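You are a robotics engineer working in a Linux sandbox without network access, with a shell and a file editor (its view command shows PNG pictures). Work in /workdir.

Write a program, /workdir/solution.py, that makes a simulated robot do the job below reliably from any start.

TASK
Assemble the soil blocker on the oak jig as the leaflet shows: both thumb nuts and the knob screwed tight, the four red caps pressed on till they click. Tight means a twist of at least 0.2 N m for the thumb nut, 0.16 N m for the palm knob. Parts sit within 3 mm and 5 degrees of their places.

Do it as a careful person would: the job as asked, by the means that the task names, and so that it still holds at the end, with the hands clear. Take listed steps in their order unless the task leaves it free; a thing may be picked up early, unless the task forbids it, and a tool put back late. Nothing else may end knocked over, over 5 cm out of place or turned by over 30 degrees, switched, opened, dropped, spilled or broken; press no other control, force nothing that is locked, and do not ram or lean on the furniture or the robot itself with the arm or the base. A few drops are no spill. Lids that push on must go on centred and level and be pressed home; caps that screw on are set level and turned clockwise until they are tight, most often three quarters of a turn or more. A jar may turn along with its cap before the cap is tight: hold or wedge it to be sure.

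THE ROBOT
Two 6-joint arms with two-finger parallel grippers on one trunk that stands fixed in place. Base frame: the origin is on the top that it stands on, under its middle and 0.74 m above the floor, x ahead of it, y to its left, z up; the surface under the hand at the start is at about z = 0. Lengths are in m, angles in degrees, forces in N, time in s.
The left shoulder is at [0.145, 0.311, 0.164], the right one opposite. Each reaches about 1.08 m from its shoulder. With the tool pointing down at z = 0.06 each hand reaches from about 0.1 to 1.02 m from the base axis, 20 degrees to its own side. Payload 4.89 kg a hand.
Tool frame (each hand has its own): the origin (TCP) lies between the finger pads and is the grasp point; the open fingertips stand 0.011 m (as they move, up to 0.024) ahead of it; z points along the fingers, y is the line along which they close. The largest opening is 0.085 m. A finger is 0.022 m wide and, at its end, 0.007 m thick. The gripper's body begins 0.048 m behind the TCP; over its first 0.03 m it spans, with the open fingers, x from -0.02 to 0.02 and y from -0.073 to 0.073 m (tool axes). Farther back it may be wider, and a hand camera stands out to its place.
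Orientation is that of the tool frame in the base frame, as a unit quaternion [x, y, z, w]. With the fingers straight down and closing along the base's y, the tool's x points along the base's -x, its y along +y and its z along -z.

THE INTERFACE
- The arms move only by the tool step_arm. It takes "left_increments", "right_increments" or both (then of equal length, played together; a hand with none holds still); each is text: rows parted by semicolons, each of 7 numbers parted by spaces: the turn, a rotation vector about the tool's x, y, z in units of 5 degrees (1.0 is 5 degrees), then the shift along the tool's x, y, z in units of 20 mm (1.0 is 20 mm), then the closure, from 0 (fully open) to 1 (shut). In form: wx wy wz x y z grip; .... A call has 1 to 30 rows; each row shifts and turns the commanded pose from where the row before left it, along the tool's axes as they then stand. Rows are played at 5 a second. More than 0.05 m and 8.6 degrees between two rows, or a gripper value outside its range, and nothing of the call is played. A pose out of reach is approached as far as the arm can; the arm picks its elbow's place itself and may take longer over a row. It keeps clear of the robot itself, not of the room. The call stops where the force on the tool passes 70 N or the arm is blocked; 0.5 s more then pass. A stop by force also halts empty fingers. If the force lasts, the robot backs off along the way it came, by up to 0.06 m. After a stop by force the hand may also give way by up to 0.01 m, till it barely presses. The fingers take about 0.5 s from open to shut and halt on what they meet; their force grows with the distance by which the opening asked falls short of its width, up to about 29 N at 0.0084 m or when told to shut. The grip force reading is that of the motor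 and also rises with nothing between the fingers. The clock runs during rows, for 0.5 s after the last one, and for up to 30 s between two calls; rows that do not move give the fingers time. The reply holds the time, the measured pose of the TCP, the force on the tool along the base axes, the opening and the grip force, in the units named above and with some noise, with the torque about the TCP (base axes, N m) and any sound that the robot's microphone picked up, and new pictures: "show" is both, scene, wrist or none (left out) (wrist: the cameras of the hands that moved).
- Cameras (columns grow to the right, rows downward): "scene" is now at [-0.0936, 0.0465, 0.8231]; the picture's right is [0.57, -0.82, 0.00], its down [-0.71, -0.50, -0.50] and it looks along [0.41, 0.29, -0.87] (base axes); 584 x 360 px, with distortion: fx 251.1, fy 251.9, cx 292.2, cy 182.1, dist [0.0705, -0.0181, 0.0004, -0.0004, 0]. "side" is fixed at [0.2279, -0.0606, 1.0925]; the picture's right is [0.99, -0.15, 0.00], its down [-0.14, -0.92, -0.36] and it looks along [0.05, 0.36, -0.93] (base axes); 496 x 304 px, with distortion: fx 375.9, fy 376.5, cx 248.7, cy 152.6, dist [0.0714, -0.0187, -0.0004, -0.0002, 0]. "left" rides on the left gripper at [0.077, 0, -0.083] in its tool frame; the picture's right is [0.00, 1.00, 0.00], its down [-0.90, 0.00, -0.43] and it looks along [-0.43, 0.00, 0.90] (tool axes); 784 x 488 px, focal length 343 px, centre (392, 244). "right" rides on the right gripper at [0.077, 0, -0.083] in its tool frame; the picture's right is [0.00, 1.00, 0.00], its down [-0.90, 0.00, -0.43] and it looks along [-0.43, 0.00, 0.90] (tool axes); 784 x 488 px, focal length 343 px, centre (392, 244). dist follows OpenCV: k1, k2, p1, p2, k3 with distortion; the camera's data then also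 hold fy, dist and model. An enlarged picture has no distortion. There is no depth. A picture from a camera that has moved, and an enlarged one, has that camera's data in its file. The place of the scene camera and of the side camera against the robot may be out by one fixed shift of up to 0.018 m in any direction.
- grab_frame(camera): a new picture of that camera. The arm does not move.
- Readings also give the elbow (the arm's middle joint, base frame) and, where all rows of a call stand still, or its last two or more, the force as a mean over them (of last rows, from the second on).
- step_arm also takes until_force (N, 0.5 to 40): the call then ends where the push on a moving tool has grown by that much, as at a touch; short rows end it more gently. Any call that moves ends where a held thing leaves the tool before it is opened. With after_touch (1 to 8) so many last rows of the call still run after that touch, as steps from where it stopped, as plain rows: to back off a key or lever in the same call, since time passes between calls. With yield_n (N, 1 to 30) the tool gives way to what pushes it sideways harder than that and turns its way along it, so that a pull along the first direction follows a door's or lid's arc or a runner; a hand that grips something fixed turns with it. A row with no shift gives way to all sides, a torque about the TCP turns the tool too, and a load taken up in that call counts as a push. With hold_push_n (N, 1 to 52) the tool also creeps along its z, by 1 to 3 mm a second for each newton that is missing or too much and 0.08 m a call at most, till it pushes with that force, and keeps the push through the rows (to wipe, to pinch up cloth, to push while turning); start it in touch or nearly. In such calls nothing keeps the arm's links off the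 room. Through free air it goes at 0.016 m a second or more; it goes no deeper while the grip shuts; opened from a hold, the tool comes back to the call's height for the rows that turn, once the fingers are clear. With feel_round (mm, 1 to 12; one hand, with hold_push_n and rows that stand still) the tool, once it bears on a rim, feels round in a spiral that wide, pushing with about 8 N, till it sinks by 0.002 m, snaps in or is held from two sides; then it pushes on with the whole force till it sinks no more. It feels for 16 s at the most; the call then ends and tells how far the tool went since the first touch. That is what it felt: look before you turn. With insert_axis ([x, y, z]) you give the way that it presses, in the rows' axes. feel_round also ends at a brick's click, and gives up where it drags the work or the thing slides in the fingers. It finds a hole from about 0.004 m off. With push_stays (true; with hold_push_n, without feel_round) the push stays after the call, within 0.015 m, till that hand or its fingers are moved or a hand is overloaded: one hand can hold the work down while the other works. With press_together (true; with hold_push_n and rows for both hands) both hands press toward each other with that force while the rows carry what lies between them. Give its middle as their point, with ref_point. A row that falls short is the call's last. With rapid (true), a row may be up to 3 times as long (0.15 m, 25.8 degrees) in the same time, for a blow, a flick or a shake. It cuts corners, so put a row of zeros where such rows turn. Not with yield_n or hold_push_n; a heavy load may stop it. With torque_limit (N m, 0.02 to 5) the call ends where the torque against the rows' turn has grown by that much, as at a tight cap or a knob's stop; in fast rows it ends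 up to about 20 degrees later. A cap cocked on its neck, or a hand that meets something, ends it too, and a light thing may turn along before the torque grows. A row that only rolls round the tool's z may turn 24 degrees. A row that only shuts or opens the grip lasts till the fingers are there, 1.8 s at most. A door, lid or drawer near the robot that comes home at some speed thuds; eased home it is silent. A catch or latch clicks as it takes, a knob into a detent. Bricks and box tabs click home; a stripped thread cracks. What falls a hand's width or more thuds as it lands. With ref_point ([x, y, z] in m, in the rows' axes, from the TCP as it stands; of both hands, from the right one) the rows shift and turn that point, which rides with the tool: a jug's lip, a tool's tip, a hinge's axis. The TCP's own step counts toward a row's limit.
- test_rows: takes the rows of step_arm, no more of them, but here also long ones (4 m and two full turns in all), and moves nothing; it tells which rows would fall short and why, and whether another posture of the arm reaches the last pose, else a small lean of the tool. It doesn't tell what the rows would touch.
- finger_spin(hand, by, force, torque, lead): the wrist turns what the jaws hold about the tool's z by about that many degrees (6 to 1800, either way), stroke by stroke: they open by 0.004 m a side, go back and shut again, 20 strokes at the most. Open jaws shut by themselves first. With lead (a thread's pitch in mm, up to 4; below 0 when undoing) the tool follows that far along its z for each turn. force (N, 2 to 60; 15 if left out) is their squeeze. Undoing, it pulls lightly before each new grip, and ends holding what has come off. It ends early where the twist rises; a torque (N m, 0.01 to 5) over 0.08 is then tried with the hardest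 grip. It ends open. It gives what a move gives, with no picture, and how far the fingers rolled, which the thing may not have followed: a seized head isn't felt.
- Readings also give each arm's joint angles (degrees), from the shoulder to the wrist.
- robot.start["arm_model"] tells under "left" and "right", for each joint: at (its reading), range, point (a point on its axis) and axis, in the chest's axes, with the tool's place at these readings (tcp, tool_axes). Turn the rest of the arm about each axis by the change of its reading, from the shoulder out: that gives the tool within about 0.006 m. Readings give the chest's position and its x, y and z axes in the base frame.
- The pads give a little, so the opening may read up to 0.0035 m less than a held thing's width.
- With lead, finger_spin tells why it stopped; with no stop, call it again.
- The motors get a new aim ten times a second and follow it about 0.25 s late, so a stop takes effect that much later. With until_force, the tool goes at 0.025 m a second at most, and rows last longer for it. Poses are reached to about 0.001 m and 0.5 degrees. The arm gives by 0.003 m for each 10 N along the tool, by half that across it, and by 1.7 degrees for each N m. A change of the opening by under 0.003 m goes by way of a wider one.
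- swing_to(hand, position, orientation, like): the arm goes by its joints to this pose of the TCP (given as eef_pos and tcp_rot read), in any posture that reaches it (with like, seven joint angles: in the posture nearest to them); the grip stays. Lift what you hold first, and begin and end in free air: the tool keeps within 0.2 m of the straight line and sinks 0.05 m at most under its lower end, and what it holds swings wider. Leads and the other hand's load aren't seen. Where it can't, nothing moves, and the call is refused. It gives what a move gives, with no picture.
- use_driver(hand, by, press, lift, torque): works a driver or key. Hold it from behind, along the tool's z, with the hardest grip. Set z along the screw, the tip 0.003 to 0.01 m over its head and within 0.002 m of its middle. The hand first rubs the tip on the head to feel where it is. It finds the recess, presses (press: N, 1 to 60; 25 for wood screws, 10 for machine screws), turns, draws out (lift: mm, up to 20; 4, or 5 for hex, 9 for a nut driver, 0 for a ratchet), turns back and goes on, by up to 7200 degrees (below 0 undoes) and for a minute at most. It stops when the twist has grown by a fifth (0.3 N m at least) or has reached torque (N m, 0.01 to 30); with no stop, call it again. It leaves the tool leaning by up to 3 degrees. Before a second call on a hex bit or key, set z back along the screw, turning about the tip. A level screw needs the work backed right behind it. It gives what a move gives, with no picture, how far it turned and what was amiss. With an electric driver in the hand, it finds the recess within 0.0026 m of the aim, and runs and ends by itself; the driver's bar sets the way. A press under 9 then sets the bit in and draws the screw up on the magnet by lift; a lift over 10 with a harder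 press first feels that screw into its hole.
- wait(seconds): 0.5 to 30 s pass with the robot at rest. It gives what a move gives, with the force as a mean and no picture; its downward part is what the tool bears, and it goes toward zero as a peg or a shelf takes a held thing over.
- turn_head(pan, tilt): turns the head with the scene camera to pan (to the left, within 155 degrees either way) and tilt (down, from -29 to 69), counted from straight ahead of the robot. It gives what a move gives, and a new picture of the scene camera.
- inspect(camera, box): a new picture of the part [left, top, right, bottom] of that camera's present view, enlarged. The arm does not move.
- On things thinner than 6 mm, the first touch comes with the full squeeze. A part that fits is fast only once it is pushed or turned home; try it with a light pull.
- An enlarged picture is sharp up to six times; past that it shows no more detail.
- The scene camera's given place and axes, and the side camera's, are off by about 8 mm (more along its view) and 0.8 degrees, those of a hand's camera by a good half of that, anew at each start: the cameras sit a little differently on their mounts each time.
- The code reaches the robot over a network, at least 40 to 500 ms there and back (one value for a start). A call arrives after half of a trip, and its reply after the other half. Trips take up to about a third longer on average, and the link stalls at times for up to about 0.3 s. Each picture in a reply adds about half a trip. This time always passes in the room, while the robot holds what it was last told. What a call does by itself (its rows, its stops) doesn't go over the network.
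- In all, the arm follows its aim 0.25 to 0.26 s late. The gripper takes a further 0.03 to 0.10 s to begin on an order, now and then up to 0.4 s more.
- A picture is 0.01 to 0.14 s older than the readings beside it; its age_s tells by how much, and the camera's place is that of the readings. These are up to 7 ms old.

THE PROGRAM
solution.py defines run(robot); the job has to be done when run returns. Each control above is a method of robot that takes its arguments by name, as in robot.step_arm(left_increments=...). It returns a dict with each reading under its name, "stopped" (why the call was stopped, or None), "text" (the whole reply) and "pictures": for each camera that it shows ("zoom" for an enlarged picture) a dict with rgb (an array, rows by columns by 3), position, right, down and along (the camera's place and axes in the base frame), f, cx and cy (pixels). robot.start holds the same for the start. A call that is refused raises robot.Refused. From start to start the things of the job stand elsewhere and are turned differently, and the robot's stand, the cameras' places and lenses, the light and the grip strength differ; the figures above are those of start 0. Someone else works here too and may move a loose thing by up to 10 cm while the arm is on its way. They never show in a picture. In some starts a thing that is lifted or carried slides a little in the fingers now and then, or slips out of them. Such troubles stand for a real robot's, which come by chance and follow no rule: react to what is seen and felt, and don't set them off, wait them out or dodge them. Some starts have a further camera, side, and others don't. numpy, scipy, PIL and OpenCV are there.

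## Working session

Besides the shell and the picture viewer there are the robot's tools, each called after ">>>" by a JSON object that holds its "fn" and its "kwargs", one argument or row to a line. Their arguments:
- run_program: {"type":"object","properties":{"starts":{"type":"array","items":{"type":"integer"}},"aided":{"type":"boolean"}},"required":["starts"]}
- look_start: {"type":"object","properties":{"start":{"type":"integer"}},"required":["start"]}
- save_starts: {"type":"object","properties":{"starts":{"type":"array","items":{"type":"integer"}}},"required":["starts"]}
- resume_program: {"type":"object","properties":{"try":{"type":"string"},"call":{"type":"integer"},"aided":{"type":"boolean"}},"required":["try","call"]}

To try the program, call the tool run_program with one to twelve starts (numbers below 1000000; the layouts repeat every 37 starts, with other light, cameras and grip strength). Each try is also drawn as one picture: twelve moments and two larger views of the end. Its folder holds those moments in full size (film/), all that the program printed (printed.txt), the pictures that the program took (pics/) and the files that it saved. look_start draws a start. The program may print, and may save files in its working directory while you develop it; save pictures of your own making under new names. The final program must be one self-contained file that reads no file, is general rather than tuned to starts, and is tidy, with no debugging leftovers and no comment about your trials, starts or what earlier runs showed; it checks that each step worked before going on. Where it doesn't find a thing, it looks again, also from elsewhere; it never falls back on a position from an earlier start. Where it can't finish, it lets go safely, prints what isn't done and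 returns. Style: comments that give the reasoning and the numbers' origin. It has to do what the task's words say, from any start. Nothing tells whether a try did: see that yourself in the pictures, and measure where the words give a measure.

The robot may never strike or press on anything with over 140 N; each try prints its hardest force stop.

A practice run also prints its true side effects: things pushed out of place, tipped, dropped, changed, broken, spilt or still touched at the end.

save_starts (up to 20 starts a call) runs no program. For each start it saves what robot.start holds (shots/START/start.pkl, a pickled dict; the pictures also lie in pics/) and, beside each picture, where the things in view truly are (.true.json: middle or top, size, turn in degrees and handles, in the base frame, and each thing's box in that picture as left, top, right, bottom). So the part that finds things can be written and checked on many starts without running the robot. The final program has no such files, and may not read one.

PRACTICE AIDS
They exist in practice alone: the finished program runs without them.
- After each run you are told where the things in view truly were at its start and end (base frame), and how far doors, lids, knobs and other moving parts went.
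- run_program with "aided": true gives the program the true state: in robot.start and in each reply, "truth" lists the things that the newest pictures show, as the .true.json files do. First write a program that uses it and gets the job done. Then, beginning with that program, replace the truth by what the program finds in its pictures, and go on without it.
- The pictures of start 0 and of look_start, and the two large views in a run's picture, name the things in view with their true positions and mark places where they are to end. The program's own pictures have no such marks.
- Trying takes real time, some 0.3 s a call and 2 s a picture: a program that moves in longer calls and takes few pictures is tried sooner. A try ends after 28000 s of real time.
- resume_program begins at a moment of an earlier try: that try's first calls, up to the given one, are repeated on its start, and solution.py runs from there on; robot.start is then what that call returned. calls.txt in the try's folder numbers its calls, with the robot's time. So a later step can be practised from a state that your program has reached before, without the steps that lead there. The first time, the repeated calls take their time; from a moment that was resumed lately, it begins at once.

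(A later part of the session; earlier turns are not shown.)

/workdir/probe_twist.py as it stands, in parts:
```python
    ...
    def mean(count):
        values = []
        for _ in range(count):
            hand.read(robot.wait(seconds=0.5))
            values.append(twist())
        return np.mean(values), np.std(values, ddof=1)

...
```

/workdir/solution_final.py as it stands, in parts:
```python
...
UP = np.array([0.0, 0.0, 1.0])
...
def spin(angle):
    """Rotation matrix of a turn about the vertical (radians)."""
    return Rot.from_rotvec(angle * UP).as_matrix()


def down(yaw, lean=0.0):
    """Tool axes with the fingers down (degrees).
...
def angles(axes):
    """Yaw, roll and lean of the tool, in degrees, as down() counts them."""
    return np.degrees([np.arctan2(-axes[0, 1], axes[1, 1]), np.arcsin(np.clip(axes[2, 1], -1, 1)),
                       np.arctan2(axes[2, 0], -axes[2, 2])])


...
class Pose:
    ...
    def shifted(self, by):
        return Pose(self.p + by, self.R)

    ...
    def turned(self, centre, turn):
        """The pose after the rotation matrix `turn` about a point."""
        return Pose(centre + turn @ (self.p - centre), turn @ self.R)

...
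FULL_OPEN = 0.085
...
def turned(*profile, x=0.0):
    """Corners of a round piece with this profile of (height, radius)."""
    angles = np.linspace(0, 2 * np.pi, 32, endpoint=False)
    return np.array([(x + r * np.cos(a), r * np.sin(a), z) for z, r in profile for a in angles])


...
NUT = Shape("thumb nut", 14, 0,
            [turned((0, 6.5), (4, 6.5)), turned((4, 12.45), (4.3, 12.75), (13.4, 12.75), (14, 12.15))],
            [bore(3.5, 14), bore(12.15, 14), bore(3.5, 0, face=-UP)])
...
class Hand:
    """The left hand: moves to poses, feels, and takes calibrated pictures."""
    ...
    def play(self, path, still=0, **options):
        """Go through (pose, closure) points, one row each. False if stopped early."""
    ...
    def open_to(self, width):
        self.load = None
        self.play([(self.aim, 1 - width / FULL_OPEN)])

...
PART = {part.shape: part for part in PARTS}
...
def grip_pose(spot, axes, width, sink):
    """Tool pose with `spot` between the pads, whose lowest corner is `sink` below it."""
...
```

View /workdir/slip35.png

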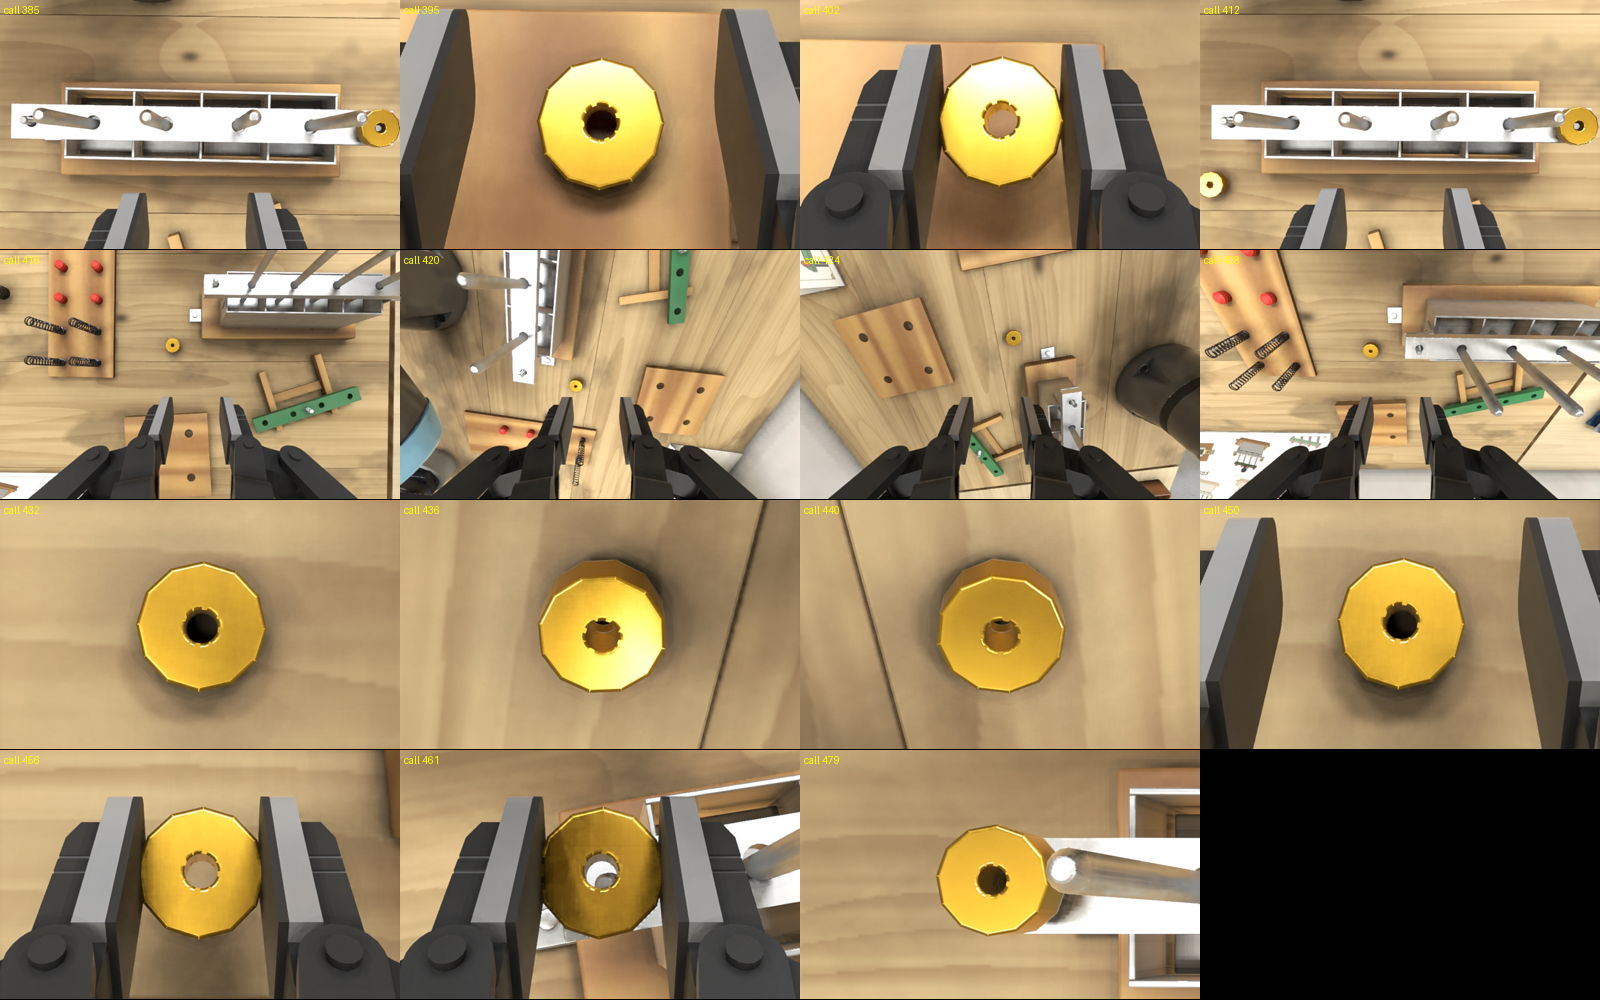

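```bash
cd /workdir && cat > probe_twist3.py <<'EOF'


def run(robot):
    hand = Hand(robot)
    hand.closure = 1.0
    part = PART[NUT]
    first, _, lean = angles(hand.pose.R)
    start = hand.pose
    centre = start.p - grip_pose(np.zeros(3), down(first, lean), part.width, part.sink).p
    ajar = 1 - part.release / FULL_OPEN

    def twist():
        return hand.moment[2] + np.cross(hand.pose.p - centre, hand.force)[2]

    def at(angle):
        return start.turned(centre, spin(-np.radians(angle))).shifted(-part.pitch * angle / 360 * UP)

    def trial(limit, closure):
        now = first - angles(hand.aim.R)[0]
        hand.play([(hand.aim, ajar)] + [(at(a), ajar) for a in np.linspace(now, 10, 4)[1:]])
        base = []
        for _ in range(4):
            hand.play([(hand.aim, closure)], still=1)
            base.append(twist())
        path = [(at(a), closure) for a in range(13, 28, 3) for _ in range(6)]
        done = hand.play(path, torque_limit=limit)
        print("shut" if closure == 1 else "open", "limit", limit, "base %.3f" % np.mean(base),
              "ran through" if done else "STOPPED", "at %.1f" % (first - angles(hand.aim.R)[0]),
              "after %.3f" % twist(), "about TCP %.3f" % hand.moment[2], (hand.stopped or "")[:90])

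    print("lever", (hand.pose.p - centre).round(4))
    for limit in (0.20, 0.22, 0.24, 0.26, 0.28, 0.31, 0.35):
        trial(limit, 1.0)
    for limit in (0.02, 0.04):
        trial(limit, ajar)
    hand.open_to(part.release)
EOF
cat solution_final.py probe_twist3.py > solution.py
```

```text
(no output)
```

>>> {"fn": "resume_program", "kwargs": {
  "try": "054_start226",
  "call": 506
}}

```text
start 226: the program ran to its end; ended at 1043 s after 55 calls; force stops 0; side effects: none; picture: runs/059_start226/film.png
truly, at the start (base frame, m): four-cell mould middle [0.55, 0.504, 0.053], turned -91.0 degrees; guide bar middle [0.393, 0.529, 0.019], turned -81.0 degrees; press bar middle [0.452, 0.539, 0.025], turned -81.0 degrees; ejector middle [0.477, 0.314, 0.077], turned -90.0 degrees; spring middle [0.28, 0.202, 0.041], turned 112.0 degrees; ejector middle [0.557, 0.315, 0.077], turned -90.0 degrees; spring middle [0.303, 0.143, 0.041], turned 112.0 degrees; ejector middle [0.478, 0.234, 0.077], turned -90.0 degrees; spring middle [0.333, 0.223, 0.041], turned 112.0 degrees; ejector middle [0.558, 0.235, 0.077], turned -90.0 degrees; spring middle [0.356, 0.164, 0.041], turned 112.0 degrees; push cap middle [0.174, 0.16, 0.016], turned 112.0 degrees; push cap middle [0.198, 0.101, 0.016], turned 112.0 degrees; push cap middle [0.227, 0.181, 0.016], turned 112.0 degrees; push cap middle [0.251, 0.122, 0.016], turned 112.0 degrees; thumb nut middle [0.121, 0.139, 0.015], turned 112.0 degrees
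truly, at the end (base frame, m): four-cell mould middle [0.263, 0.471, 0.073], turned -91.0 degrees; guide bar middle [0.263, 0.472, 0.11], turned -91.0 degrees; press bar middle [0.452, 0.539, 0.025], turned -81.0 degrees; ejector middle [0.263, 0.548, 0.129], turned -90.0 degrees; spring middle [0.28, 0.202, 0.041], turned 112.0 degrees; ejector middle [0.263, 0.445, 0.129], turned -91.0 degrees; spring middle [0.303, 0.143, 0.041], turned 112.0 degrees; ejector middle [0.263, 0.496, 0.129], turned -91.0 degrees; spring middle [0.333, 0.223, 0.041], turned 112.0 degrees; ejector middle [0.263, 0.394, 0.129], turned -91.0 degrees; spring middle [0.356, 0.164, 0.041], turned 112.0 degrees; push cap middle [0.174, 0.16, 0.016], turned 112.0 degrees; push cap middle [0.198, 0.101, 0.016], turned 112.0 degrees; push cap middle [0.227, 0.181, 0.016], turned 112.0 degrees; push cap middle [0.251, 0.122, 0.016], turned 112.0 degrees; thumb nut middle [0.264, 0.591, 0.122], turned 79.0 degrees
lever [0.0107 0.0049 0.0101]
shut limit 0.2 base -0.042 STOPPED at 12.5 after 0.042 about TCP 0.050 stopped in row 3 (left hand): the torque grew by the amount asked; the commanded pose is n
shut limit 0.22 base -0.047 STOPPED at 12.2 after 0.022 about TCP 0.010 stopped in row 3 (left hand): the torque grew by the amount asked; the commanded pose is n
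shut limit 0.24 base -0.009 STOPPED at 13.0 after -0.020 about TCP -0.020 stopped in row 8 (left hand): the torque grew by the amount asked; the commanded pose is n
shut limit 0.26 base -0.028 STOPPED at 13.3 after -0.011 about TCP 0.010 stopped in row 8 (left hand): the torque grew by the amount asked; the commanded pose is n
shut limit 0.28 base -0.063 STOPPED at 14.0 after 0.022 about TCP 0.030 stopped in row 8 (left hand): the torque grew by the amount asked; the commanded pose is n
shut limit 0.31 base -0.031 STOPPED at 13.4 after 0.016 about TCP 0.030 stopped in row 8 (left hand): the torque grew by the amount asked; the commanded pose is n
shut limit 0.35 base -0.026 STOPPED at 14.4 after 0.085 about TCP 0.080 stopped in row 9 (left hand): the torque grew by the amount asked; the commanded pose is n
open limit 0.02 base -0.003 STOPPED at 10.3 after -0.008 about TCP 0.000 stopped in row 2 (left hand): the torque grew by the amount asked; the commanded pose is n
open limit 0.04 base 0.018 STOPPED at 10.8 after -0.050 about TCP -0.040 stopped in row 2 (left hand): the torque grew by the amount asked; the commanded pose is n
```

```bash
cd /workdir && cp solution_final.py solution.py && md5sum solution.py runs/054_start417/solution.py
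```

```text
05394022e91e4ca28aad3888e1833da9  solution.py
05394022e91e4ca28aad3888e1833da9  runs/054_start417/solution.py
```

```bash
cd /workdir && sed -e 's/(0.20, 0.22, 0.24, 0.26, 0.28, 0.31, 0.35)/(0.35, 0.40, 0.45, 0.55)/' -e 's/(0.02, 0.04)/(0.06, 0.08, 0.10, 0.13, 0.16, 0.20)/' probe_twist3.py > probe_twist4.py && cat solution_final.py probe_twist4.py > solution.py
```

```text
(no output)
```

>>> {"fn": "resume_program", "kwargs": {
  "try": "054_start226",
  "call": 506
}}

```text
start 226: the program ran to its end; ended at 1106 s after 61 calls; force stops 0; side effects: none; picture: runs/060_start226/film.png
truly, at the start (base frame, m): four-cell mould middle [0.55, 0.504, 0.053], turned -91.0 degrees; guide bar middle [0.393, 0.529, 0.019], turned -81.0 degrees; press bar middle [0.452, 0.539, 0.025], turned -81.0 degrees; ejector middle [0.477, 0.314, 0.077], turned -90.0 degrees; spring middle [0.28, 0.202, 0.041], turned 112.0 degrees; ejector middle [0.557, 0.315, 0.077], turned -90.0 degrees; spring middle [0.303, 0.143, 0.041], turned 112.0 degrees; ejector middle [0.478, 0.234, 0.077], turned -90.0 degrees; spring middle [0.333, 0.223, 0.041], turned 112.0 degrees; ejector middle [0.558, 0.235, 0.077], turned -90.0 degrees; spring middle [0.356, 0.164, 0.041], turned 112.0 degrees; push cap middle [0.174, 0.16, 0.016], turned 112.0 degrees; push cap middle [0.198, 0.101, 0.016], turned 112.0 degrees; push cap middle [0.227, 0.181, 0.016], turned 112.0 degrees; push cap middle [0.251, 0.122, 0.016], turned 112.0 degrees; thumb nut middle [0.121, 0.139, 0.015], turned 112.0 degrees
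truly, at the end (base frame, m): four-cell mould middle [0.263, 0.471, 0.073], turned -91.0 degrees; guide bar middle [0.263, 0.472, 0.11], turned -91.0 degrees; press bar middle [0.452, 0.539, 0.025], turned -81.0 degrees; ejector middle [0.263, 0.548, 0.129], turned -91.0 degrees; spring middle [0.28, 0.202, 0.041], turned 112.0 degrees; ejector middle [0.263, 0.445, 0.129], turned -91.0 degrees; spring middle [0.303, 0.143, 0.041], turned 112.0 degrees; ejector middle [0.263, 0.496, 0.129], turned -91.0 degrees; spring middle [0.333, 0.223, 0.041], turned 112.0 degrees; ejector middle [0.263, 0.394, 0.129], turned -91.0 degrees; spring middle [0.356, 0.164, 0.041], turned 112.0 degrees; push cap middle [0.174, 0.16, 0.016], turned 112.0 degrees; push cap middle [0.198, 0.101, 0.016], turned 112.0 degrees; push cap middle [0.227, 0.181, 0.016], turned 112.0 degrees; push cap middle [0.251, 0.122, 0.016], turned 112.0 degrees; thumb nut middle [0.265, 0.591, 0.122], turned 78.0 degrees
lever [0.0107 0.0049 0.0101]
shut limit 0.35 base -0.042 ran through at 25.0 after 0.127 about TCP 0.120 
shut limit 0.4 base -0.050 ran through at 25.0 after 0.195 about TCP 0.200 
shut limit 0.45 base -0.051 ran through at 25.0 after 0.165 about TCP 0.160 
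shut limit 0.55 base -0.068 ran through at 25.0 after 0.165 about TCP 0.170 
open limit 0.06 base -0.006 STOPPED at 17.1 after 0.040 about TCP 0.040 stopped in row 14 (left hand): the torque grew by the amount asked; the commanded pose is 
open limit 0.08 base -0.003 ran through at 25.0 after -0.002 about TCP 0.000 
open limit 0.1 base 0.008 ran through at 25.0 after 0.021 about TCP 0.020 
open limit 0.13 base -0.013 ran through at 25.0 after -0.018 about TCP -0.020 
open limit 0.16 base 0.004 ran through at 25.0 after -0.000 about TCP 0.000 
open limit 0.2 base -0.007 ran through at 25.0 after 0.016 about TCP 0.020
```

```bash
cd /workdir && cp solution_final.py solution.py && md5sum solution.py runs/053_start32/solution.py runs/054_start417/solution.py
```

```text
05394022e91e4ca28aad3888e1833da9  solution.py
05394022e91e4ca28aad3888e1833da9  runs/053_start32/solution.py
05394022e91e4ca28aad3888e1833da9  runs/054_start417/solution.py
```

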